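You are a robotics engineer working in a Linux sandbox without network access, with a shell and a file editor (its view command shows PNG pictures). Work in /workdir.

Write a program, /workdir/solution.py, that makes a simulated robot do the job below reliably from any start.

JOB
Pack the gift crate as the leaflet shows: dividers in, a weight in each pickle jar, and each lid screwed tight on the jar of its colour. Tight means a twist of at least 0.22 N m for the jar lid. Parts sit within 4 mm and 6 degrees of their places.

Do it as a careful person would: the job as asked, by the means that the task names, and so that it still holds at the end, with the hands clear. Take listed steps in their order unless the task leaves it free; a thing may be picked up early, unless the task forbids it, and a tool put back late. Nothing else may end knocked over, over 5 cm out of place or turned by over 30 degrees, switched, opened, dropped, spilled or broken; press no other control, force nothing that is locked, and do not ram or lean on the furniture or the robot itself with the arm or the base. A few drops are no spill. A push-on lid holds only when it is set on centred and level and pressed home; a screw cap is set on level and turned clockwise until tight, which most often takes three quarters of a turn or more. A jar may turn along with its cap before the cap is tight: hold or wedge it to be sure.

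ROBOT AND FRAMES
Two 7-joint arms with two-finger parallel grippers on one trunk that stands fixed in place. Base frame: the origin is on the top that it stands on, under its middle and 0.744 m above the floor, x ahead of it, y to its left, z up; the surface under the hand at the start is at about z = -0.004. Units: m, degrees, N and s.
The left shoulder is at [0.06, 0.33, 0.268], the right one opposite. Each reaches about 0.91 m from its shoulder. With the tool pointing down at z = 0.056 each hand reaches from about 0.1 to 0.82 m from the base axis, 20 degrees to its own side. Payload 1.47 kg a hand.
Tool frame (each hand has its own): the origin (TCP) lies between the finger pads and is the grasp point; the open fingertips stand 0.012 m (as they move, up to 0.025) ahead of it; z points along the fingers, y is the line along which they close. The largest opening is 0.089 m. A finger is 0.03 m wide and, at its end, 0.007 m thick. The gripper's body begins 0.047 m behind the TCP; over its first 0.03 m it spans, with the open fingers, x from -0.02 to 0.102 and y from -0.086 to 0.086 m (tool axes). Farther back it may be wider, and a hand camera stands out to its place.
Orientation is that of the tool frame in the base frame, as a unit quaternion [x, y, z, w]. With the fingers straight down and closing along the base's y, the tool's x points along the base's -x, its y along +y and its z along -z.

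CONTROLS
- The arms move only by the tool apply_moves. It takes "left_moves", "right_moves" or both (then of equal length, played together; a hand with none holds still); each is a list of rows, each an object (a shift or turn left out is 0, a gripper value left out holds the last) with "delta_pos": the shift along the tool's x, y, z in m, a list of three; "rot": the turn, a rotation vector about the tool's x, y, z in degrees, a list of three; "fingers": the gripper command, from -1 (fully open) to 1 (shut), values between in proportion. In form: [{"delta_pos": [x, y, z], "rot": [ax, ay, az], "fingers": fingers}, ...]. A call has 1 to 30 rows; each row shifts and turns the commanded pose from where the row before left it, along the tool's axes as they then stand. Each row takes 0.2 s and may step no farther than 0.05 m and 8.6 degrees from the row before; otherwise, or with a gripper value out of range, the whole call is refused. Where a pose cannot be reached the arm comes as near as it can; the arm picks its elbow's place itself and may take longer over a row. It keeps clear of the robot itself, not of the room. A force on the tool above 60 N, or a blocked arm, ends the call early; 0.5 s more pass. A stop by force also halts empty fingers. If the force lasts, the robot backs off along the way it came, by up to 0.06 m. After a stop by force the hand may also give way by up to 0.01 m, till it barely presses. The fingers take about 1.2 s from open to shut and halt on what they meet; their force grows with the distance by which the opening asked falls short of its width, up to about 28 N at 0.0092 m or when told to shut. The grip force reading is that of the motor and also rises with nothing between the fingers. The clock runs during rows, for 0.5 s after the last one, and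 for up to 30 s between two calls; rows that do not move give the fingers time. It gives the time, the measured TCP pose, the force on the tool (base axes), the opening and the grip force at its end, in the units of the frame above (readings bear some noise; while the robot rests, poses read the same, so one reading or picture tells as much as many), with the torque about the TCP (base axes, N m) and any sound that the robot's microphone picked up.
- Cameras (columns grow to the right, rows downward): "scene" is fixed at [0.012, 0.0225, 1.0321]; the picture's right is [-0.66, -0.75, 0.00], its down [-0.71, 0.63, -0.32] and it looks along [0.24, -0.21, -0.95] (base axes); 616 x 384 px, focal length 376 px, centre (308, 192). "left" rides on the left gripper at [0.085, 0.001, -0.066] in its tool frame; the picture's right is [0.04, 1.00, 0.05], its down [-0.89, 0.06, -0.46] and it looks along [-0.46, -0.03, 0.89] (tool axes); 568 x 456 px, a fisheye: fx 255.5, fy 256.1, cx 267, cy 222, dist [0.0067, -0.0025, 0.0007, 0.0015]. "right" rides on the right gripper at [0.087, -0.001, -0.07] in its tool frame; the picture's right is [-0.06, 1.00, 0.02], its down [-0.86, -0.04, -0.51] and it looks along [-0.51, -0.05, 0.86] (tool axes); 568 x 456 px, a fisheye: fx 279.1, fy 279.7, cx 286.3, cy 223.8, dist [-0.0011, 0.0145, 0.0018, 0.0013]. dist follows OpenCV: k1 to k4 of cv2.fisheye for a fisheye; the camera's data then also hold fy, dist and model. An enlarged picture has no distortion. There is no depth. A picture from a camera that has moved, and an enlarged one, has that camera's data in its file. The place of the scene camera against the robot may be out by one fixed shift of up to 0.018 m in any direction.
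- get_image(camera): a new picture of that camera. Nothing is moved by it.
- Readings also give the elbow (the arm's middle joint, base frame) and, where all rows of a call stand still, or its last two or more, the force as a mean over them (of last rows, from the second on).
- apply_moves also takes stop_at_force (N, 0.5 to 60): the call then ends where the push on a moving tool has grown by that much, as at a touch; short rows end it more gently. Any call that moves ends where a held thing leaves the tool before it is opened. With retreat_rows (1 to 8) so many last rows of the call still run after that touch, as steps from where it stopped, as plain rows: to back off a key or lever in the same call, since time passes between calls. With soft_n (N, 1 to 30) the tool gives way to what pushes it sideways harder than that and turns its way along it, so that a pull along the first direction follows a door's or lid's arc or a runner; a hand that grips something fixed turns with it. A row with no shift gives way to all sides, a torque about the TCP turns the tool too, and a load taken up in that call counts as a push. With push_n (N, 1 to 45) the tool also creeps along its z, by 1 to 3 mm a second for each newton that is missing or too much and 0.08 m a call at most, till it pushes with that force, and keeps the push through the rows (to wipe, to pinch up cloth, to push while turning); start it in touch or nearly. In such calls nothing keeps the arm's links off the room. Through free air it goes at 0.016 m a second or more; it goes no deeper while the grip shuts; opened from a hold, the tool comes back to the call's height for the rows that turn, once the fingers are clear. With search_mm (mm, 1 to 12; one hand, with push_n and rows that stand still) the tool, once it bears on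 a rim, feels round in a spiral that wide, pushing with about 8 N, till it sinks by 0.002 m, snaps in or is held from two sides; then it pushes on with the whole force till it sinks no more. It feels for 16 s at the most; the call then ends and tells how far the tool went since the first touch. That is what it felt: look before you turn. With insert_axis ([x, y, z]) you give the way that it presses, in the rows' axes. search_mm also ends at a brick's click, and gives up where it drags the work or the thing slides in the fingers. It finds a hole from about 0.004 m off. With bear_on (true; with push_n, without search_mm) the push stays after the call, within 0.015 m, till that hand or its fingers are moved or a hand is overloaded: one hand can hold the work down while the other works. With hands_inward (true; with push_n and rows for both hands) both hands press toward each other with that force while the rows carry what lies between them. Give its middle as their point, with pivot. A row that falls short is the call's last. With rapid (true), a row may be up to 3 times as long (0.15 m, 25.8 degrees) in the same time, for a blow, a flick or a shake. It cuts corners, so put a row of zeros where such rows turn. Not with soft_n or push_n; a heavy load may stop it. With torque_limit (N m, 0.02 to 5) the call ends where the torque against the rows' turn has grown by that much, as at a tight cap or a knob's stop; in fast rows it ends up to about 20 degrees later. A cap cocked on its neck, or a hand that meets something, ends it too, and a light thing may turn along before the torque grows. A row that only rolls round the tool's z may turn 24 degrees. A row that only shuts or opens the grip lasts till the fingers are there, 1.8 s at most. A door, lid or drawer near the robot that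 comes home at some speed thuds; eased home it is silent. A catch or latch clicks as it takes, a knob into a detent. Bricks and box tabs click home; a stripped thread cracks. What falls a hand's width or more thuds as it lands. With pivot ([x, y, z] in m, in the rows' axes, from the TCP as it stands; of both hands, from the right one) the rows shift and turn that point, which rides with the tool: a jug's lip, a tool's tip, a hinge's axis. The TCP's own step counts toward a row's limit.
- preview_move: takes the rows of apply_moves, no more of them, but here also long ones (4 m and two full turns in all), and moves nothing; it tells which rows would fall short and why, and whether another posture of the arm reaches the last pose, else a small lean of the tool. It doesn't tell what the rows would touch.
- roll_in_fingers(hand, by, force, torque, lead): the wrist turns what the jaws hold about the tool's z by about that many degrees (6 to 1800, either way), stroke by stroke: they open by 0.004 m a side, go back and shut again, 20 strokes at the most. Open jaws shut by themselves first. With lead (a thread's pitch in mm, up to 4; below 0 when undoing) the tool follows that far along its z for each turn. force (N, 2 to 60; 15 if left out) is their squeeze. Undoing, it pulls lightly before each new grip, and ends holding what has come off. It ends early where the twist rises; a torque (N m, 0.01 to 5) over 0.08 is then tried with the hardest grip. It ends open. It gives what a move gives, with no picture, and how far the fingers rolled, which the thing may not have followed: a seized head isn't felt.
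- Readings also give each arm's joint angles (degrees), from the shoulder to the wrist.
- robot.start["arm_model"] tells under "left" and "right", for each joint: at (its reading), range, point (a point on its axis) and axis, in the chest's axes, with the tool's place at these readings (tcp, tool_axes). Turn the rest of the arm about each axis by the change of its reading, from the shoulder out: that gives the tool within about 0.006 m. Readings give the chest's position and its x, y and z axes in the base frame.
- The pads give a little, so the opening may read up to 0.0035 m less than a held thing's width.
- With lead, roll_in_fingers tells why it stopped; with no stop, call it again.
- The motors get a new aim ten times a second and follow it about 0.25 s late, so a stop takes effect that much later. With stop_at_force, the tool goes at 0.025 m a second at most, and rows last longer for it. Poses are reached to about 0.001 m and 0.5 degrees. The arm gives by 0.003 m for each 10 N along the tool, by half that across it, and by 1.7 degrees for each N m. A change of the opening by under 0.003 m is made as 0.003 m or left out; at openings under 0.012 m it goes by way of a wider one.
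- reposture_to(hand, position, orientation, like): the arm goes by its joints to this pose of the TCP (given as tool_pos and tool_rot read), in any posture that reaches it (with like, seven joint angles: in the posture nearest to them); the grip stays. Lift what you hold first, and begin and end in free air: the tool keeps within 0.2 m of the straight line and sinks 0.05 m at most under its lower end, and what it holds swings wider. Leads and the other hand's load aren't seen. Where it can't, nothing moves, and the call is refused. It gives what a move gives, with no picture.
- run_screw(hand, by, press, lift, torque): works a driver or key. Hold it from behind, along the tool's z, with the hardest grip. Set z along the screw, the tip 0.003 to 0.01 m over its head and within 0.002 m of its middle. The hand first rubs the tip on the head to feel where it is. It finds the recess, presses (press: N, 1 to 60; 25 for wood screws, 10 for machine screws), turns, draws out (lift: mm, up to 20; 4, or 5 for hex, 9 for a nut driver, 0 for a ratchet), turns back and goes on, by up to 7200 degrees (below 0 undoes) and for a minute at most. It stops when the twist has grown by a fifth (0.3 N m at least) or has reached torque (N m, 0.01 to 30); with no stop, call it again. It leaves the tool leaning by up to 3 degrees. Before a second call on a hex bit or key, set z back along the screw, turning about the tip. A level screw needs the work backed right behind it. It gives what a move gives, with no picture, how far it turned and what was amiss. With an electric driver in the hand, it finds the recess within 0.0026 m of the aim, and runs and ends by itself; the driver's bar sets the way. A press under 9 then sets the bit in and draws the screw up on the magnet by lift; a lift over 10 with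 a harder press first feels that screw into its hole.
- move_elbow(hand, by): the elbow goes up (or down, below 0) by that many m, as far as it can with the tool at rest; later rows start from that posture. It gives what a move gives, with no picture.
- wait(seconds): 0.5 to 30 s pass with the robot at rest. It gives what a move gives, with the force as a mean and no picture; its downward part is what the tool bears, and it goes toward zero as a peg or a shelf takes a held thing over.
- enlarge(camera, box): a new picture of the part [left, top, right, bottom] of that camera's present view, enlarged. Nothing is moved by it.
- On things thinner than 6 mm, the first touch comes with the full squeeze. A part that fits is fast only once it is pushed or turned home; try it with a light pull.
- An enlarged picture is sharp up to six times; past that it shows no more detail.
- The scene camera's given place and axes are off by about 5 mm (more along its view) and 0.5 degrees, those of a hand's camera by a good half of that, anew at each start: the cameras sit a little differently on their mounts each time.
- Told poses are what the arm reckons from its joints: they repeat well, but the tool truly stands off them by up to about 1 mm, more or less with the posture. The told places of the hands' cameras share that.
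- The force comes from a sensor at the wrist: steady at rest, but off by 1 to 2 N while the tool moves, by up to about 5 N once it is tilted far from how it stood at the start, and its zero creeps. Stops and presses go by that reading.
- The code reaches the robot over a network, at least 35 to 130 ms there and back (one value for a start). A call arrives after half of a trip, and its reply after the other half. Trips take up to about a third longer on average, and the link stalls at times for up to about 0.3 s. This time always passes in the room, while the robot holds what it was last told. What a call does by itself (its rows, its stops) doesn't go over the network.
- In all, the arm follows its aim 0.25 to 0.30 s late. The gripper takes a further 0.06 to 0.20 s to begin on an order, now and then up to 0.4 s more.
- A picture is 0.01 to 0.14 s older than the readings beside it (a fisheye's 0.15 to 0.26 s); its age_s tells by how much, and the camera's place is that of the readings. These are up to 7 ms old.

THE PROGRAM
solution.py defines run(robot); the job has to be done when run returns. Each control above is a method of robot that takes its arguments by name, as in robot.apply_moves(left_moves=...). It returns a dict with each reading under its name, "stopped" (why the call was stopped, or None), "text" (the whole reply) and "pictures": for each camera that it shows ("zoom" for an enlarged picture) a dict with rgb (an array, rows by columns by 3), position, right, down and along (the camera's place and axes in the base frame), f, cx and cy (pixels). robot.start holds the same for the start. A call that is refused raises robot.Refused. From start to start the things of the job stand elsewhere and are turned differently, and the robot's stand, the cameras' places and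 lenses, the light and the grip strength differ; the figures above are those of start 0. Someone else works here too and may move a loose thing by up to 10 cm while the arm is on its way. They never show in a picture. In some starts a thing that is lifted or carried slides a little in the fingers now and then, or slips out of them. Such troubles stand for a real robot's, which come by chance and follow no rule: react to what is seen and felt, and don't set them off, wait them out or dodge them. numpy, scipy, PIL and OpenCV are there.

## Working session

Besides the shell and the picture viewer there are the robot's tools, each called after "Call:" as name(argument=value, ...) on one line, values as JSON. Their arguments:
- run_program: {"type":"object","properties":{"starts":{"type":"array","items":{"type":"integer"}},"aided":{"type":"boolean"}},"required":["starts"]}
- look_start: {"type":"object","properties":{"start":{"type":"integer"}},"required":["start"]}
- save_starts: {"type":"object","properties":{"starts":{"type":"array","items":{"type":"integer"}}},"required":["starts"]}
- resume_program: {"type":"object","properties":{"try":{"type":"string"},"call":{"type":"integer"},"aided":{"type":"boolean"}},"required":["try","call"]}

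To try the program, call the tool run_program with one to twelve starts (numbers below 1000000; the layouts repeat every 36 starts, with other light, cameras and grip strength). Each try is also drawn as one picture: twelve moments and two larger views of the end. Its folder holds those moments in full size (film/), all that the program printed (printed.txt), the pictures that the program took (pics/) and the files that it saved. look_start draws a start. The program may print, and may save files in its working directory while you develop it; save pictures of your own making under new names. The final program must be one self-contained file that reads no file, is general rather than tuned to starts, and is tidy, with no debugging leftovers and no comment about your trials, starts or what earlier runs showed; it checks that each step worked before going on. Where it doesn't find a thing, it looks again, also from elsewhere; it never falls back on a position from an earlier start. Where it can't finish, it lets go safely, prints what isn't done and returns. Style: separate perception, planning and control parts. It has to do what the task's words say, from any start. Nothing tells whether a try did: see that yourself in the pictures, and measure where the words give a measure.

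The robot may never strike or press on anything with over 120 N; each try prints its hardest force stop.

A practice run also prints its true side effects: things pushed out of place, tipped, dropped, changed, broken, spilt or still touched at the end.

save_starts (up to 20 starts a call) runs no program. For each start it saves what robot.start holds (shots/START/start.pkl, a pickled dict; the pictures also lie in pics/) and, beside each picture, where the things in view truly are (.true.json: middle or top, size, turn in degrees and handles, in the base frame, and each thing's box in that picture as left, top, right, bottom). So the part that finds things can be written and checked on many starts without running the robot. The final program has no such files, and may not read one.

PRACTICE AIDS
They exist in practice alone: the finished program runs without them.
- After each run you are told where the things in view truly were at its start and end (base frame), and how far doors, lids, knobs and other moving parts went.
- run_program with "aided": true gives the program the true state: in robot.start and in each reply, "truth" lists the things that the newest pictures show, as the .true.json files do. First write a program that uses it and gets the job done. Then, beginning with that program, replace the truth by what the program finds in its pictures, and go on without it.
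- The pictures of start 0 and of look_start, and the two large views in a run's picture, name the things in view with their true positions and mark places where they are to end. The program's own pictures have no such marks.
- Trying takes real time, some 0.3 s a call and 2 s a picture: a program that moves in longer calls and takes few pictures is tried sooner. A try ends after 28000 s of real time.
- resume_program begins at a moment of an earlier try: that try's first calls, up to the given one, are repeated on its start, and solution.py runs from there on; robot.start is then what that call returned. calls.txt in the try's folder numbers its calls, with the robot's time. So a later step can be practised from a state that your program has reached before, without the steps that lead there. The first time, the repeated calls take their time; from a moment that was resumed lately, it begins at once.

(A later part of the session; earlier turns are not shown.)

```bash
cd /workdir; wc -l dev/src/*; cat dev/src/g_job*.py
```

```text
  111 dev/src/a_head.py
   71 dev/src/b_view.py
  129 dev/src/c1_fit.py
   63 dev/src/c2_crate.py
  241 dev/src/c3_parts.py
   52 dev/src/c4_leaflet.py
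   39 dev/src/d1_reach.py
  106 dev/src/d2_grasp.py
   26 dev/src/d3_steps.py
  168 dev/src/e_control.py
  220 dev/src/f_look.py
  264 dev/src/g_job.py
 1490 total
# ======================================================================== control: the job's steps

ROUND_NUDGES = [Pose()] + [Pose(radius * toward(way + 30 * ring)) for ring, radius in enumerate((1.2, 2.1, 2.8))
                           for way in (0, 180, 60, 240, 120, 300)]
SIDE_NUDGES = [0, 0.8, -0.8, 1.5, -1.5, 2.2, -2.2, 0.4, -0.4, 1.1, -1.1, 2.9, -2.9]
DIVIDER_SLANT = 10.0
STROKE = range(12, -13, -3)   # the turns of the hand at which a finger stays in the gap between two lids
RUNNING, FIRM, TIGHT = 0.075, 0.28, 0.36   # twists in N m; 0.22 is asked for


class Packer(Workplace):
    """Takes the parts and puts them in their places."""

    def __init__(self, robot):
        super().__init__(robot)
        self.todo = None
        self.first_seen = None   # the fit of the held part just after it was taken

    def view_held(self):
        part = self.arm.load
        return self.arm.look_at(part.pose(part.shape.edges[:, 0]), 35)

    def grasp(self, part, grasp):
        """Takes a part off the ground."""
        arm = self.arm
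        self.travel(grasp.hand.at_height(max(self.ground + 140, grasp.hand.p[2] + 40)))
        arm.set_opening(grasp.opening)
        for rise, stride in ((30, 5), (0, 2.5)):
            view = arm.look_closely(part.pose((0, 0, -part.shape.height / 3)), 1.2 * max(part.shape.half) + 15)
            fit = fit_thing([view], part, [1, 1, 1, 0.5, 0, 0], (2, 1), self.screens)
            log("still there", fit.pose.p - part.pose.p, fit.score, true(part.shape.name, part.pose.p))  # DEV
            if fit.score < 0.45 or flat_distance(fit.pose.p, part.pose.p) > 2.5:
                raise Trouble(f"the {part} is no longer where it was seen")
            if not arm.creep(grasp.hand.shifted(UP * rise), stride):
                raise Trouble(f"the hand met something on its way to the {part}")
        x, _, z, yaw, *tilt = (arm.pose.inverse() * part.pose).numbers()
        arm.set_opening(0)
        log("shut", arm.opening - grasp.width, x, z)  # DEV
        if not -min(4.5, grasp.width / 2) < arm.opening - grasp.width < 2.5:
            arm.set_opening(grasp.opening)
            raise Trouble(f"the fingers did not shut on the {part}")
        self.loose.remove(part)
        arm.held = part.at(Pose.of(x, 0, z, yaw if part.shape.period else 0, *tilt))
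        self.first_seen = fit_held(self.view_held(), arm.held)
        log("held", self.first_seen.values, self.first_seen.score, arm.pose, true(part.shape.name, part.pose.p))  # DEV
        arm.go(arm.aim.shifted(UP * 25), 6)

    def take(self, step):
        part = self.find(step.name, step.colour)
        log("found", part, part.pose, true(step.name, part.pose.p))  # DEV
        grasp = plan_grasp(self.arm.shoulder, part, self.obstacles(part), self.failed[self.arm])
        self.failed[self.arm].append(grasp.hand if grasp else self.arm.pose)
        if not grasp:
            raise Trouble(f"there is no way to take the {part}")
        log("grasp", grasp.cost, part.pose.inverse() * grasp.hand, grasp.opening - grasp.width)  # DEV
        self.grasp(part, grasp)
        self.failed[self.arm].pop()

    def base_of(self, step):
        """The crate or the jar that takes a step's part."""
        return next((part for part in self.packed if (part.shape.name, part.colour) == ("jar", step.jar)), self.crate)

    def bring_over(self, step):
        """Carries the held part over its place and measures both anew; gives the pose in which it is to end."""
        arm, base = self.arm, self.base_of(step)
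        if step.jar and arm.held.pose.tilt > 5:
            raise Trouble(f"the {arm.held} has to be taken straight from above")
        yaw = plan_turn(arm.shoulder, arm.held, arm.opening, base.pose * step.seat, self.obstacles())
        if yaw is None:
            raise Trouble(f"the arm cannot bring the {arm.held} to its place")
        seat = step.seat * Pose.of(0, 0, 0, yaw)
        hover = self.crate.pose.inverse() * base.pose * seat * arm.held.pose.inverse()
        views = self.view_crate(hover.at_height(max(135, 88 + arm.held.shape.height)))
        if step.jar:
            fit = fit_thing(views, base, [1.5, 1.5, 0.7, 2, 0, 0], (2.5, 1.2, 0.7), lambda view: self.screens(view, base))
            log("jar", fit.values[:4], fit.values[:4] - base.pose.numbers()[:4], fit.support, true("jar", base.pose.p))  # DEV
            if fit.score < 0.4:
                raise Trouble(f"the {base} does not show in its cell")
            base.pose = Pose(fit.pose.p, base.pose.R)
        slide = slide_since(self.first_seen, self.view_held(), arm.held)
        log("slid" if slide.any() else "steady", arm.held, slide, arm.pose, true(arm.held.shape.name, arm.pose.p))  # DEV
        arm.held.pose = arm.held.pose.shifted(slide)
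        return base.pose * seat

    def feel_in(self, frame, start, goal, nudges, stride=1.3):
        """Brings the held part from a start to a goal, both given in a frame.

        Where it catches, the hand backs off and tries with the frame nudged. Gives the frame in which it went in.
        """
        arm, first = self.arm, 0
        grip = arm.held.pose.inverse()
        arm.creep(frame * start * grip, 4)
        for nudge in nudges:
            way = path(arm.shoulder, frame * nudge * start * grip, frame * nudge * goal * grip, stride)
            if nudge is not nudges[0]:
                arm.move(way[first], 2)
            if arm.creep(way[-1], stride, 3.5):
                log("in", arm.held, nudge, (frame * goal).inverse() * arm.load.pose)  # DEV
                return frame * nudge
            log("caught", arm.held, nudge, (frame * goal).inverse() * arm.load.pose)  # DEV
            first = np.argmin([abs(hand.p[2] - 2 * stride - arm.pose.p[2]) for hand in way[:-2]])
            arm.move(way[first], 2)
        raise Trouble(f"the {arm.held} does not go into its place")

    def lower_onto(self, seat, force):
        """Lowers the held part until its seat bears it."""
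        arm = self.arm
        hand = seat * arm.held.pose.inverse()
        if arm.aim.p[2] < hand.p[2] + 12 or arm.creep(hand.shifted(UP * 10), 2.5):
            arm.creep(hand.shifted(-UP * 8), force=4)
        arm.press_down(force)
        log("seated", seat.inverse() * arm.load.pose)  # DEV
        if arm.load.pose.p[2] > seat.p[2] + 10:
            raise Trouble(f"the {arm.held} stops short of its seat")

    def release(self):
        """Opens the fingers a little and draws them off; gives the part as it then stands."""
        arm = self.arm
        part, arm.held = arm.load, None
        self.loose.append(part)
        arm.set_opening(arm.opening + LET_GO)
        arm.go(arm.aim.shifted(UP * 25), 5)
        return part

    def sits(self, part, step):
        """Looks whether a part sits on its seat, and if so notes it as packed."""
        base = self.base_of(step)
        hover = self.crate.pose.inverse() * Pose.of(*(base.pose * step.seat).p, self.arm.pose.yaw)
        for height in (135, 160):
            views = self.view_crate(hover.at_height(height))
            seat = base.pose * step.seat
            fit = fit_thing(views, part.at(seat), [2, 2, 2, 2 * bool(part.shape.period), 2, 2], (3, 1.5, 0.8),
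                            lambda view: self.screens(view, base if step.jar else None))
            miss = seat.inverse() * fit.pose
            log("confirm", part, miss, fit.support, true(part.shape.name, seat.p))  # DEV
            if fit.score > 0.5 and np.hypot(*miss.p[:2]) < 4 and abs(miss.p[2]) < 5 and miss.tilt < 6:
                self.loose.remove(part)
                self.packed.append(part.at(Pose(fit.pose.p, seat.R)))
                return True
        return False

    def set_down(self):
        """Stands the held part on a free spot of the board."""
        arm = self.arm
        goal = plan_rest(arm.shoulder, arm.held, arm.opening, self.bench, self.obstacles())
        self.travel(goal.shifted(UP * 40))
        arm.creep(goal.shifted(UP * 10), 3)
        arm.creep(goal.shifted(-UP * 5))
        arm.press_down(3)
        self.release()

    def put_divider(self, seat):
        """One end goes into its slot first; then the divider is swung level about that end."""
        held = self.arm.held
        length = 2 * held.shape.half[0]
        end = -np.copysign(1, held.pose.inverse().p[0])
        depth = length / 2 * np.sin(np.radians(DIVIDER_SLANT))
        hinge = seat * Pose((end * length / 2, 0, -DIVIDER_RISE))
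        level = Pose((-end * length / 2, 0, held.shape.height - depth))
        slanted = Pose(R=turn([0, end * DIVIDER_SLANT, 0])) * level
        hinge = self.feel_in(hinge, slanted.shifted(UP * (depth + 8)), slanted,
                             [Pose((0, aside, 0)) for aside in SIDE_NUDGES])
        hinge = self.feel_in(hinge * Pose((end, 0, 0)), slanted, level,
                             [Pose.of(0, 0, 0, np.degrees(aside / length)) for aside in SIDE_NUDGES], 0.9)
        self.lower_onto((hinge * level).at_height(seat.p[2]), 8)

    def put_jar(self, seat):
        self.lower_onto(self.feel_in(seat, Pose(UP * 55), Pose(UP * 28), ROUND_NUDGES), 5)

    def put_weight(self, seat):
        """The fingers do not fit into the neck, so they let go with their tips just over the rim."""
        arm = self.arm
        rise = 2.5 - WEIGHT_RISE + fingertip_lead(arm.opening) + arm.held.pose.p[2]
        self.feel_in(seat, Pose(UP * (arm.held.shape.height + 8)), Pose(UP * rise), ROUND_NUDGES)

    def put_lid(self, seat):
        self.lower_onto(self.feel_in(seat, Pose(UP * 13), Pose(UP * 3), ROUND_NUDGES), 5)

    def turn_tight(self, hand, width):
        """Turns a lid in short strokes while it runs freely, and in small steps once its seal bites.

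        The square jar wedges in its cell, and the push keeps the crate from turning along.
        """
        arm = self.arm
        idle, free, twists = arm.reading("wrist_torque")[2], True, [0]
        for stroke in range(40):
            arm.regrip(hand * Pose.of(0, 0, 0, STROKE[0]), width + 3.6)
            if abs(arm.opening - width) > 2:
                raise Trouble("the fingers did not shut on the lid")
            if free:
                free = not arm.twist(hand, STROKE, 8, torque_limit=0.25) and arm.reading("wrist_torque")[2] - idle < RUNNING
                log("screw", stroke, free, arm.reading("wrist_torque")[2] - idle, arm.reading("wrist_force"), hand.inverse() * arm.pose)  # DEV
                continue
            for yaw in range(10, -11, -2):
                arm.twist(hand, (yaw + 1, yaw, yaw), 10 + 30 * twists[-1])
                twists.append(arm.reading("wrist_torque")[2] - idle)
                if twists[-1] > TIGHT or min(twists[-5:]) > FIRM:
                    log("tight", stroke, (100 * np.array(twists)).round().astype(int).tolist(), arm.reading("wrist_force"))  # DEV
                    return
                if yaw <= 4 and twists[-1] < RUNNING:
                    free = True
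                    break
            if min(twists[-35:]) > 2 * RUNNING:
                break
        raise Trouble("the lid does not get tight")

    def screw_down(self, lid, jar):
        """Turns a lid that lies between the fingers until it is tight, and draws the fingers off."""
        arm = self.arm
        width = arm.opening
        hand = Pose.of(*lid.pose.p[:2], jar.pose.p[2] - 1.8 + fingertip_lead(width), arm.aim.yaw)
        arm.set_opening(width + 3.6)
        if not arm.creep(hand, force=3.5):
            hand = hand.at_height(arm.pose.p[2] + 0.5)
        try:
            self.turn_tight(hand, width)
        finally:
            arm.strain([Pose(hand.p, arm.pose.R)])
            arm.set_opening(width + 3.6)
            arm.go(arm.aim.shifted(UP * 25), 5)

    def place(self, step):
        """One try at a step; tells whether its part then sits in its place."""
        put = {"jar": self.put_jar, "weight": self.put_weight, "lid": self.put_lid}.get(step.name, self.put_divider)
        try:
            if self.arm.held:
                self.set_down()
            self.take(step)
            put(self.bring_over(step))
            if step.name == "lid":
                lid, self.arm.held = self.arm.load, None
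                self.loose.append(lid)
                self.screw_down(lid, self.base_of(step))
                return self.sits(lid, Step("lid", step.colour, step.jar, Pose(UP * LID_HOME)))
            return self.sits(self.release(), step)
        except Slipped as slip:
            log("SLIP", slip, slip.part.pose)  # DEV
            self.loose.append(slip.part)
            return flat_distance(slip.part.pose.p, self.base_of(step).pose(step.seat.p)) < 25 and self.sits(slip.part, step)
        except Trouble as trouble:
            log("TROUBLE", trouble)  # DEV
            return False

    def prepare(self):
        for arm in self.all_arms:
            self.park(arm)
        self.calibrate(*self.find_crate(LOOKOUTS, self.all_arms))
        self.todo = plan_steps(self.read_leaflet(), self.scale)
        self.survey()

    def work(self):
        while self.todo:
            step = self.todo[0]
            self.failed = {arm: [] for arm in self.all_arms}
            if not any(self.place(step) for _ in range(7)):
                raise Trouble(f"the {step} did not get to its place")
            self.todo.pop(0)
        self.park(self.arm)


def run(robot):
    packer = Packer(robot)
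    packer.prepare()
    packer.work()
```

```bash
cd /workdir; cat dev/src/e_control*.py
```

```text
# ======================================================================== control: the arms

GIVE = np.array([0.2, 0.2, 0.3])   # of an arm, in mm for each newton


def finger_row(opening):
    return {"fingers": float(np.clip(1 - 2 * opening / WIDEST_OPENING, -1, 1))}


class Arm:
    """One arm with its gripper and camera."""

    def __init__(self, robot, side):
        self.robot, self.side = robot, side
        self.reply = robot.start
        joint = np.array(robot.start["arm_model"][side]["point"][0])
        self.shoulder = (np.array(robot.start["chest position"]) + joint) * 1000
        self.sign = 1 if side == "left" else -1
        self.aim = self.pose
        self.mount = Pose()
        self.flex = -GIVE * UP   # how far to aim beyond the hand for each newton of a push straight down
        self.held = None   # the thing in the fingers, with its pose in the hand's frame
        self.frame = View(robot.start["pictures"][side], Pose(), Pose())   # the camera's field, in the hand's frame
        self.lens = self.frame.camera = self.pose.inverse() * self.frame.camera

    def reading(self, name):
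        return np.array(self.reply[f"{self.side}_{name}"], float)

    @property
    def pose(self):
        axes = Rotation.from_quat(self.reading("tool_rot")).as_matrix()
        return Pose(self.reading("tool_pos") * 1000, axes @ HAND_TO_TOOL)

    @property
    def opening(self):
        return float(self.reading("opening")) * 1000

    @property
    def load(self):
        """The held thing where it now is."""
        return self.held.at(self.pose * self.held.pose)

    def play(self, rows, **options):
        """Runs rows and tells why they stopped early, or None."""
        for first in range(0, len(rows), 30):
            self.reply = self.robot.apply_moves(**{f"{self.side}_moves": rows[first:first + 30]}, **options)
            if self.reply["stopped"]:
                break
        if self.held and ("left the tool" in str(self.reply["stopped"]) or self.opening < 1.5):
            part, self.held, self.aim = self.load, None, self.pose
            raise Slipped(part)
        return self.reply["stopped"]

    def rows_through(self, poses):
        rows = []
        for before, after in zip([self.aim] + poses, poses):
            step = before.inverse() * after
            rows.append({"delta_pos": (HAND_TO_TOOL @ step.p / 1000).tolist(),
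                         "rot": (HAND_TO_TOOL @ turn_of(step.R)).tolist()})
        return rows

    def move(self, goal, stride=35.0, **options):
        """Goes to a pose and tells why it stopped early, or None."""
        return self.follow(path(self.shoulder, self.aim, goal, stride), **options)

    def follow(self, poses, **options):
        return self.settle(poses[-1], self.play(self.rows_through(poses), **options))

    def settle(self, goal, stopped):
        """Notes what the motors now aim at, after a move to a goal; tells why it was not reached, or None."""
        miss = goal.inverse() * self.pose
        if stopped or np.linalg.norm(miss.p) > 3 or np.linalg.norm(turn_of(miss.R)) > 2:
            self.aim = self.pose
            return stopped or "fell short"
        self.aim = goal * Pose(miss.p * 0.6, turn(turn_of(miss.R) * 0.3))
        return None

    def go(self, goal, stride=35.0):
        stopped = self.move(goal, stride)
        if stopped == "fell short":
            stopped = self.move(goal, min(stride, 10))
        if stopped:
            raise Trouble(f"the {self.side} arm did not get to {np.round(goal.p)}: {stopped}")

    def creep(self, goal, stride=1.3, force=5.0):
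        """Goes slowly to a pose; tells whether it got there without meeting anything."""
        poses = path(self.shoulder, self.aim, goal, stride)
        return not any(self.follow(poses[first:first + 12], stop_at_force=force) for first in range(0, len(poses), 12))

    def strain(self, poses, **options):
        """Aims at poses that something keeps the hand from; tells why it stopped early, or None."""
        stopped = self.play(self.rows_through(poses), **options)
        self.aim = self.pose if stopped else poses[-1]
        return stopped

    def press_down(self, force):
        """Sinks until what is below bears about that force, then eases off."""
        for _ in range(10):
            missing = force - self.reading("wrist_force")[2]
            if missing < force / 4:
                break
            self.strain([self.aim.shifted(-UP * np.clip(GIVE[2] * missing, 1, 2.5))] * 2)
        self.ease_off()

    def ease_off(self):
        self.strain([self.aim.at_height(self.pose.p[2])])

    def twist(self, hand, yaws, push, **options):
        """Turns the hand from a pose through some yaws while it pushes straight down on what it grips.

        The arm flexes sideways under a push, so the force that is felt corrects the way in which it aims.
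        """
        stopped = self.strain([hand.shifted(self.flex * push) * Pose.of(0, 0, 0, yaw) for yaw in yaws], **options)
        if not stopped:
            self.flex = np.clip(self.flex + 0.7 * GIVE * (self.reading("wrist_force") / push - UP), -2 * GIVE, 2 * GIVE)
        return stopped

    def regrip(self, goal, opening):
        """Eases off, opens the fingers, turns the hand to a pose and shuts them again."""
        eased = Pose(goal.p, self.pose.R)
        first, *rows = self.rows_through([eased] + path(self.shoulder, eased, goal, 5))
        self.settle(goal, self.play([first, {}, finger_row(opening), *rows, {}, finger_row(0)]))

    def unwind(self):
        """Rolls the hand back from near its joint's limit."""
        roll = self.sign * self.reading("joint angles")[6]
        if abs(roll) > 100:
            self.follow([self.aim * Pose.of(0, 0, 0, -np.sign(roll) * yaw) for yaw in range(8, 81, 8)])

    def straighten(self):
        """Brings a drifted elbow back into the arm's upright plane; for use in free air."""
        joints = self.reading("joint angles")
        if abs(joints[2]) < 40:
            return
        out = bearing(self.pose.p - self.shoulder)
        joints[[0, 2, 4, 6]] = -self.sign * out, 0, 0, self.sign * wrap(self.pose.yaw - out)
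        try:
            self.reply = self.robot.reposture_to(hand=self.side, position=self.reading("tool_pos").tolist(),
                                                 orientation=self.reading("tool_rot").tolist(), like=joints.tolist())
        except self.robot.Refused:
            return
        self.aim = self.pose

    def set_opening(self, opening):
        self.play([finger_row(opening)] * 3)

    def rest(self):
        self.reply = self.robot.wait(seconds=0.5)

    def look(self):
        self.rest()
        return View(self.robot.get_image(camera=self.side)["pictures"][self.side], self.mount, self.pose, self.opening)

    def look_closely(self, centre, radius):
        """An enlarged picture of a ball about a point."""
        ring = Pose(centre, self.pose.R)(circle(radius)[:, 0])
        return self.look_at(np.r_[ring + UP * radius / 4, ring - UP * radius / 4])

    def look_at(self, points, margin=0):
        """An enlarged picture of some points."""
        self.rest()
        pixels = self.frame.project(self.pose.inverse()(points))
        low = np.clip(pixels.min(0) - margin, 0, self.frame.size - 60)
        high = np.clip(pixels.max(0) + margin, low + 60, self.frame.size)
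        reply = self.robot.enlarge(camera=self.side, box=[int(v) for v in (*low, *high)])
        return View(reply["pictures"]["zoom"], self.mount, self.pose, self.opening)
```

```bash
cd /workdir; cat dev/src/a_head.py dev/src/b_view.py dev/src/c1_fit.py dev/src/c2_crate.py
```

```text
"""Packs the pickle gift crate as its leaflet shows.

Lengths are in millimetres and angles in degrees; only class Arm and class View deal in metres.
The file runs from shared geometry through perception, planning and control to the job's steps.
"""
import itertools
from dataclasses import dataclass

import cv2
import numpy as np
from scipy.ndimage import gaussian_filter1d, maximum_filter
from scipy.optimize import least_squares, linear_sum_assignment
from scipy.spatial.transform import Rotation


class Trouble(Exception):
    """A step did not work out."""


class Slipped(Trouble):
    """A part fell out of the fingers."""

    def __init__(self, part):
        super().__init__(f"the {part} slipped out of the fingers")
        self.part = part


# ======================================================================== geometry

UP = np.array([0.0, 0.0, 1.0])


def turn(rotvec):
    return Rotation.from_rotvec(rotvec, degrees=True).as_matrix()


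def turn_of(matrix):
    return Rotation.from_matrix(matrix).as_rotvec(degrees=True)


def wrap(angle, period=360.0):
    return (angle + period / 2) % period - period / 2


def unit(vector):
    return vector / np.maximum(np.linalg.norm(vector, axis=-1, keepdims=True), 1e-9)


def bearing(vector):
    return np.degrees(np.arctan2(vector[1], vector[0]))


def toward(angle):
    return np.array([np.cos(np.radians(angle)), np.sin(np.radians(angle)), 0.0])


def flat_distance(a, b):
    return np.hypot(a[0] - b[0], a[1] - b[1])


class Pose:
    """A place p and axes R. Calling it maps points from its own frame to the outer one."""

    def __init__(self, p=(0, 0, 0), R=None):
        self.p = np.array(p, float)
        self.R = np.eye(3) if R is None else R

    @staticmethod
    def of(x, y, z, yaw=0.0, tilt_x=0.0, tilt_y=0.0):
        """Turned about the vertical, then tilted about a level axis."""
        return Pose((x, y, z), turn([tilt_x, tilt_y, 0]) @ turn([0, 0, yaw]))

    def numbers(self):
        """The arguments of Pose.of that give this pose."""
        tilt = unit(np.cross(UP, self.R[:, 2])) * self.tilt
        return np.r_[self.p, bearing(turn(-tilt) @ self.R[:, 0]), tilt[:2]]

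    @property
    def tilt(self):
        return np.degrees(np.arccos(np.clip(self.R[2, 2], -1, 1)))

    @property
    def yaw(self):
        return self.numbers()[3]

    def __call__(self, points):
        return np.asarray(points, float) @ self.R.T + self.p

    def __mul__(self, other):
        return Pose(self(other.p), self.R @ other.R)

    def inverse(self):
        return Pose(-self.p @ self.R, self.R.T)

    def shifted(self, by):
        return Pose(self.p + by, self.R)

    def at_height(self, z):
        return Pose((self.p[0], self.p[1], z), self.R)


# A hand's pose has its origin at the TCP, x toward the camera and z up the wrist.
HAND_TO_TOOL = np.diag([1.0, -1.0, -1.0])
WIDEST_OPENING = 89.0


def fingertip_lead(opening):
    """How far the fingertips stand beyond the TCP; they swing on links 55 mm long."""
    return np.sqrt(55.0 ** 2 - (opening / 2 - 9.0) ** 2) - 30.0


# ======================================================================== perception: pictures

class View:
    """A picture with its camera's pose; mount corrects the told pose, hand is the hand's pose."""

    def __init__(self, picture, mount, hand, opening=WIDEST_OPENING):
        axes = np.array([picture["right"], picture["down"], picture["along"]]).T
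        told = Pose(np.array(picture["position"]) * 1000, Rotation.from_matrix(axes).as_matrix())
        self.camera = told * mount
        self.hand, self.opening = hand, opening
        self.rgb = np.asarray(picture["rgb"], np.float32)
        self.tones = cv2.GaussianBlur(np.log(self.rgb + 25), (0, 0), 0.8)
        self.size = np.array(self.rgb.shape[1::-1])
        self.focal = np.array([picture["f"], picture.get("fy", picture["f"])])
        self.centre = np.array([picture["cx"], picture["cy"]]) - 0.5
        self.fisheye = picture["dist"] if picture.get("model") == "fisheye" else None

    def project(self, points):
        rays = (np.asarray(points, float) - self.camera.p) @ self.camera.R
        if self.fisheye is None:
            stretch = 1 / np.maximum(rays[..., 2], 1.0)
        else:
            aside = np.maximum(np.hypot(rays[..., 0], rays[..., 1]), 1e-9)
            angle = np.arctan2(aside, rays[..., 2])
            stretch = angle * np.polyval([*self.fisheye[::-1], 1], angle ** 2) / aside
        return rays[..., :2] * stretch[..., None] * self.focal + self.centre

    def contains(self, pixels, margin=3):
        return ((pixels > margin) & (pixels < self.size - 1 - margin)).all(-1)

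    def shows(self, points):
        """Whether points lie in the picture and on the free side of the fingers."""
        rays = unit(points - self.camera.p)
        in_hand = rays @ self.hand.R
        return (self.contains(self.project(points)) & (rays @ self.camera.R[:, 2] > 0.55)
                & (in_hand[..., 0] > 0.74 * in_hand[..., 2]))

    def colours_at(self, points):
        return sample(self.rgb, self.project(points))


def sample(image, pixels):
    grid = np.clip(pixels, -1e4, 1e4).astype(np.float32).reshape(-1, pixels.shape[-2], 2)
    values = cv2.remap(image, grid, None, cv2.INTER_LINEAR, borderMode=cv2.BORDER_REPLICATE)
    return values.reshape(*pixels.shape[:-1], *image.shape[2:])


def likeness(colours, hue):
    """The saturation of colours that have about this hue, and 0 for all others."""
    hsv = cv2.cvtColor(colours.reshape(1, -1, 3), cv2.COLOR_RGB2HSV).reshape(colours.shape)
    tolerance = 20 if hue < 60 else 50
    return hsv[..., 1] * np.exp(-(wrap(hsv[..., 0] - hue) / tolerance) ** 2)


def line(start, end, count, inset=0.1):
    """Part of an outline: pairs of a point on an edge and one a little farther along it."""
    start, end = np.array(start, float), np.array(end, float)
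    points = start + (end - start) * np.linspace(inset, 1 - inset, count)[:, None]
    return np.stack([points, points + 0.1 * unit(end - start)], 1)


def circle(radius, z=0.0, count=48):
    angles = np.arange(count)[:, None] * 2 * np.pi / count + [0, 0.005]
    return np.stack([radius * np.cos(angles), radius * np.sin(angles), z + 0 * angles], -1)


def rectangle(half_x, half_y, z=0.0, count=16, inset=0.05):
    corners = [(half_x, half_y, z), (-half_x, half_y, z), (-half_x, -half_y, z), (half_x, -half_y, z)]
    return np.concatenate([line(corners[i - 1], corners[i], count, inset) for i in range(4)])


# ======================================================================== perception: edges and outlines

class Plan:
    """A level grid of points, onto which pictures are mapped as if seen from straight above."""

    def __init__(self, frame, half_x, half_y, step):
        self.frame, self.step = frame, step
        xs, ys = (np.arange(-int(half / step), int(half / step) + 1) * step for half in (half_x, half_y))
        self.points = frame(np.stack([*np.meshgrid(xs, ys), np.zeros((len(ys), len(xs)))], -1))

    def edges(self, view, faint=0.02):
        """Edge directions as complex numbers of doubled angle, of size 1 at a clear edge."""
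        pixels = view.project(self.points)
        shrink = self.step * view.focal[0] / abs(view.camera.p[2] - self.frame.p[2])
        tones = cv2.GaussianBlur(view.tones, (0, 0), 0.4 * shrink) if shrink > 1.5 else view.tones
        tones = cv2.GaussianBlur(sample(tones, pixels), (0, 0), 0.6)
        slope = (cv2.Sobel(tones, -1, 1, 0) + 1j * cv2.Sobel(tones, -1, 0, 1)) / 8
        doubled = (slope ** 2).sum(-1)
        return doubled / (abs(doubled) + faint ** 2) * view.shows(self.points)

    def tint(self, view, hue):
        return likeness(view.colours_at(self.points), hue)

    def blend(self, views, layer_of):
        """A layer made from several views; at each point those from straight above count most."""
        weights = [unit(view.camera.p - self.points)[..., 2] ** 8 * view.shows(self.points) for view in views]
        return sum(weight * layer_of(view) for weight, view in zip(weights, views)) / (sum(weights) + 0.02)

    def mean(self, layer, points, factors=1.0):
        """The mean of a layer under a pattern of points (in the grid's axes) when set on each grid point."""
        cells = np.round(points[:, :2] / self.step).astype(int)
        half = abs(cells).max()
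        kernel = np.zeros((2 * half + 1, 2 * half + 1), np.float32)
        np.add.at(kernel, (cells[:, 1] + half, cells[:, 0] + half), factors / len(cells))
        return cv2.filter2D(layer.astype(np.float32), -1, kernel, borderType=cv2.BORDER_CONSTANT)

    def match(self, edges, outline):
        """How well an outline lies along the edges when set on each grid point."""
        across = -(unit(outline[:, 1, :2] - outline[:, 0, :2]) @ [1, 1j]) ** 2
        return sum(self.mean(part(edges), outline[:, 0], part(across)) for part in (np.real, np.imag))

    def best(self, scores):
        index = np.unravel_index(np.argmax(scores), scores.shape)
        return scores[index], self.points[index]


@dataclass
class Edges:
    """For each point of an outline, the picture's edge nearest to it."""
    pixels: np.ndarray
    normals: np.ndarray   # scaled so that they turn pixels into millimetres
    weights: np.ndarray   # 1 at a clear edge
    inside: np.ndarray

    def gaps(self, view, outline):
        return ((view.project(outline[:, 0]) - self.pixels) * self.normals).sum(1)


def nearest_edges(view, outline, reach):
    pixels = view.project(outline)
    along = unit(pixels[:, 1] - pixels[:, 0])
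    normals = along[:, ::-1] * [-1, 1]
    per_mm = view.focal[0] / max(np.median((outline[:, 0] - view.camera.p) @ view.camera.R[:, 2]), 40)
    span = max(reach * per_mm, 2.0)
    step = max(0.5, span / 24)
    offsets = np.arange(-int(span / step) - 2, int(span / step) + 3) * step
    track = pixels[:, :1] + normals[:, None] * offsets[:, None]
    profile = np.mean([sample(view.tones, track + aside * along[:, None]) for aside in (-3, -1.5, 0, 1.5, 3)], 0)
    slope = np.linalg.norm(gaussian_filter1d(profile, 1.0, axis=1, order=1, mode="nearest"), axis=2) / step ** 0.5
    crest = (slope[:, 1:-1] >= slope[:, 2:]) & (slope[:, 1:-1] >= slope[:, :-2])
    rating = crest * np.sqrt(slope[:, 1:-1]) * np.exp(-(offsets[1:-1] / span) ** 2)
    rows, best = np.arange(len(outline)), np.argmax(rating, 1) + 1
    before, top, after = slope[rows, best - 1], slope[rows, best], slope[rows, best + 1]
    offset = offsets[best] + step * np.clip(0.5 * (before - after) / (before - 2 * top + after - 1e-9), -1, 1)
    inside = view.contains(pixels[:, 0])
    weights = inside * crest.any(1) * np.clip(top / 0.02 - 0.25, 0, 1)
    return Edges(pixels[:, 0] + normals * offset[:, None], normals / per_mm, weights, inside)


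@dataclass
class Fit:
    values: np.ndarray
    support: np.ndarray   # for each view, the share of the outline that lies on edges

    @property
    def pose(self):
        return Pose.of(*self.values[:6])

    @property
    def score(self):
        return self.support.mean()


def fit_outline(views, outline_of, guess, spread, reaches, shown=None, tolerance=0.6):
    """Fits the values of a model to the edges in some views.

    outline_of(values, view) is the model. spread tells how far each value may be from its guess
    (0 fixes it); reaches are the distances at which edges are sought, round by round;
    shown may tell for each view which of the outline's points are not hidden.
    """
    guess, spread = np.array(guess, float), np.array(spread, float)
    free = np.diag(spread)[spread > 0]
    change = np.zeros(len(free))

    def edges_within(reach):
        values, found = guess + change @ free, []
        for view in views:
            edges = nearest_edges(view, outline_of(values, view), reach)
            if shown:
                edges.inside &= shown[view]
                edges.weights *= edges.inside
            found.append(edges)
        return found

    def misfit(trial, found, noise):
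        values = guess + trial @ free
        gaps = np.concatenate([e.gaps(v, outline_of(values, v)) for v, e in zip(views, found)]) / noise
        weights = np.concatenate([e.weights for e in found])
        return np.r_[0.5 * weights * gaps / np.sqrt(1 + gaps ** 2 / 4), trial]

    for reach in reaches:
        change = least_squares(misfit, change, args=(edges_within(reach), reach / 4), method="lm",
                               ftol=1e-3, max_nfev=8 * (len(change) + 1)).x
    values = guess + change @ free
    support = [(e.weights * (abs(e.gaps(v, outline_of(values, v))) < tolerance)).sum() / max(e.inside.sum(), 20)
               for v, e in zip(views, edges_within(3 * tolerance))]
    return Fit(values, np.array(support))


# ======================================================================== perception: the crate

# The parts come in one family of sizes. These are their measures where the crate is 100 mm wide
# inside; the true inner width is measured and scales them all.
CRATE_HALF = np.array([57.9, 65.8])      # outside, across and along the long divider
SLOT_END = np.array([54.2, 59.7])
SLOT_HALF = 2.3


def crate_outline():
    """The edges of the crate's rim at unit scale; y runs along the long divider."""
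    parts = [rectangle(*CRATE_HALF, count=20)]
    for axis, side, flank in itertools.product((0, 1), (1, -1), (1, -1)):
        order = [0, 1, 2] if axis == 0 else [1, 0, 2]
        mouth = (50 * side, SLOT_HALF * flank, 0)
        parts.append(line(mouth, (50 * side, 50 * flank, 0), 12)[..., order])
        parts.append(line(mouth, (SLOT_END[axis] * side, SLOT_HALF * flank, 0), 3, 0.25)[..., order])
    return np.concatenate(parts)


CRATE_OUTLINE = crate_outline()


def spot_crate(view, middle, half, yaws, scales, step):
    """Searches a square about a point of the rim's height; gives the score, the pose and the scale."""
    plan = Plan(Pose(middle), half, half, step)
    edges = plan.edges(view)
    options = []
    for yaw, scale in itertools.product(yaws, scales):
        score, place = plan.best(plan.match(edges, Pose.of(0, 0, 0, yaw)(CRATE_OUTLINE * scale)))
        options.append((score, Pose.of(*place, yaw), scale))
    return max(options, key=lambda option: option[0])


def fit_crate_and_mount(views, crate, scale):
    """Finds the crate's pose and scale along with the camera's true seat on the hand."""
    def outline_of(values, view):
        mount = Pose(values[7:10], turn(values[10:13]))
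        as_told = view.camera * mount.inverse() * view.camera.inverse()
        return (as_told * Pose.of(*values[:6]))(CRATE_OUTLINE * values[6])

    def alone(view):
        _, pose, size = spot_crate(view, crate.p, 125, crate.yaw + np.arange(-4, 5, 2),
                                   scale * np.arange(0.92, 1.09, 0.02), 1.2)
        return fit_outline([view], outline_of, np.r_[pose.numbers(), size, np.zeros(6)],
                           [5, 5, 10, 3, 1, 1] + [0] * 7, (3, 1.5))

    singles = [(view, fit) for view in views for fit in [alone(view)] if fit.support[0] > 0.45]
    if len(singles) < len(views) - 2:
        raise Trouble("the crate does not show where it was expected")
    guess = np.r_[crate.numbers(), scale, np.zeros(6)]
    spread = np.array([20, 20, 20, 5, 0.2, 0.2, 0.1, 3, 3, 5, 0.5, 0.5, 0.5])

    def misfit(values):
        gaps = [view.project(outline_of(values, view)[::20, 0]) - view.project(outline_of(fit.values, view)[::20, 0])
                for view, fit in singles]
        return np.r_[np.ravel(gaps), (values - guess) / spread]

    rough = least_squares(misfit, guess, x_scale=spread, loss="soft_l1").x
    fit = fit_outline([view for view, _ in singles], outline_of, rough, spread, (2, 1, 0.8))
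    return fit, Pose(fit.values[7:10], turn(fit.values[10:13]))
```

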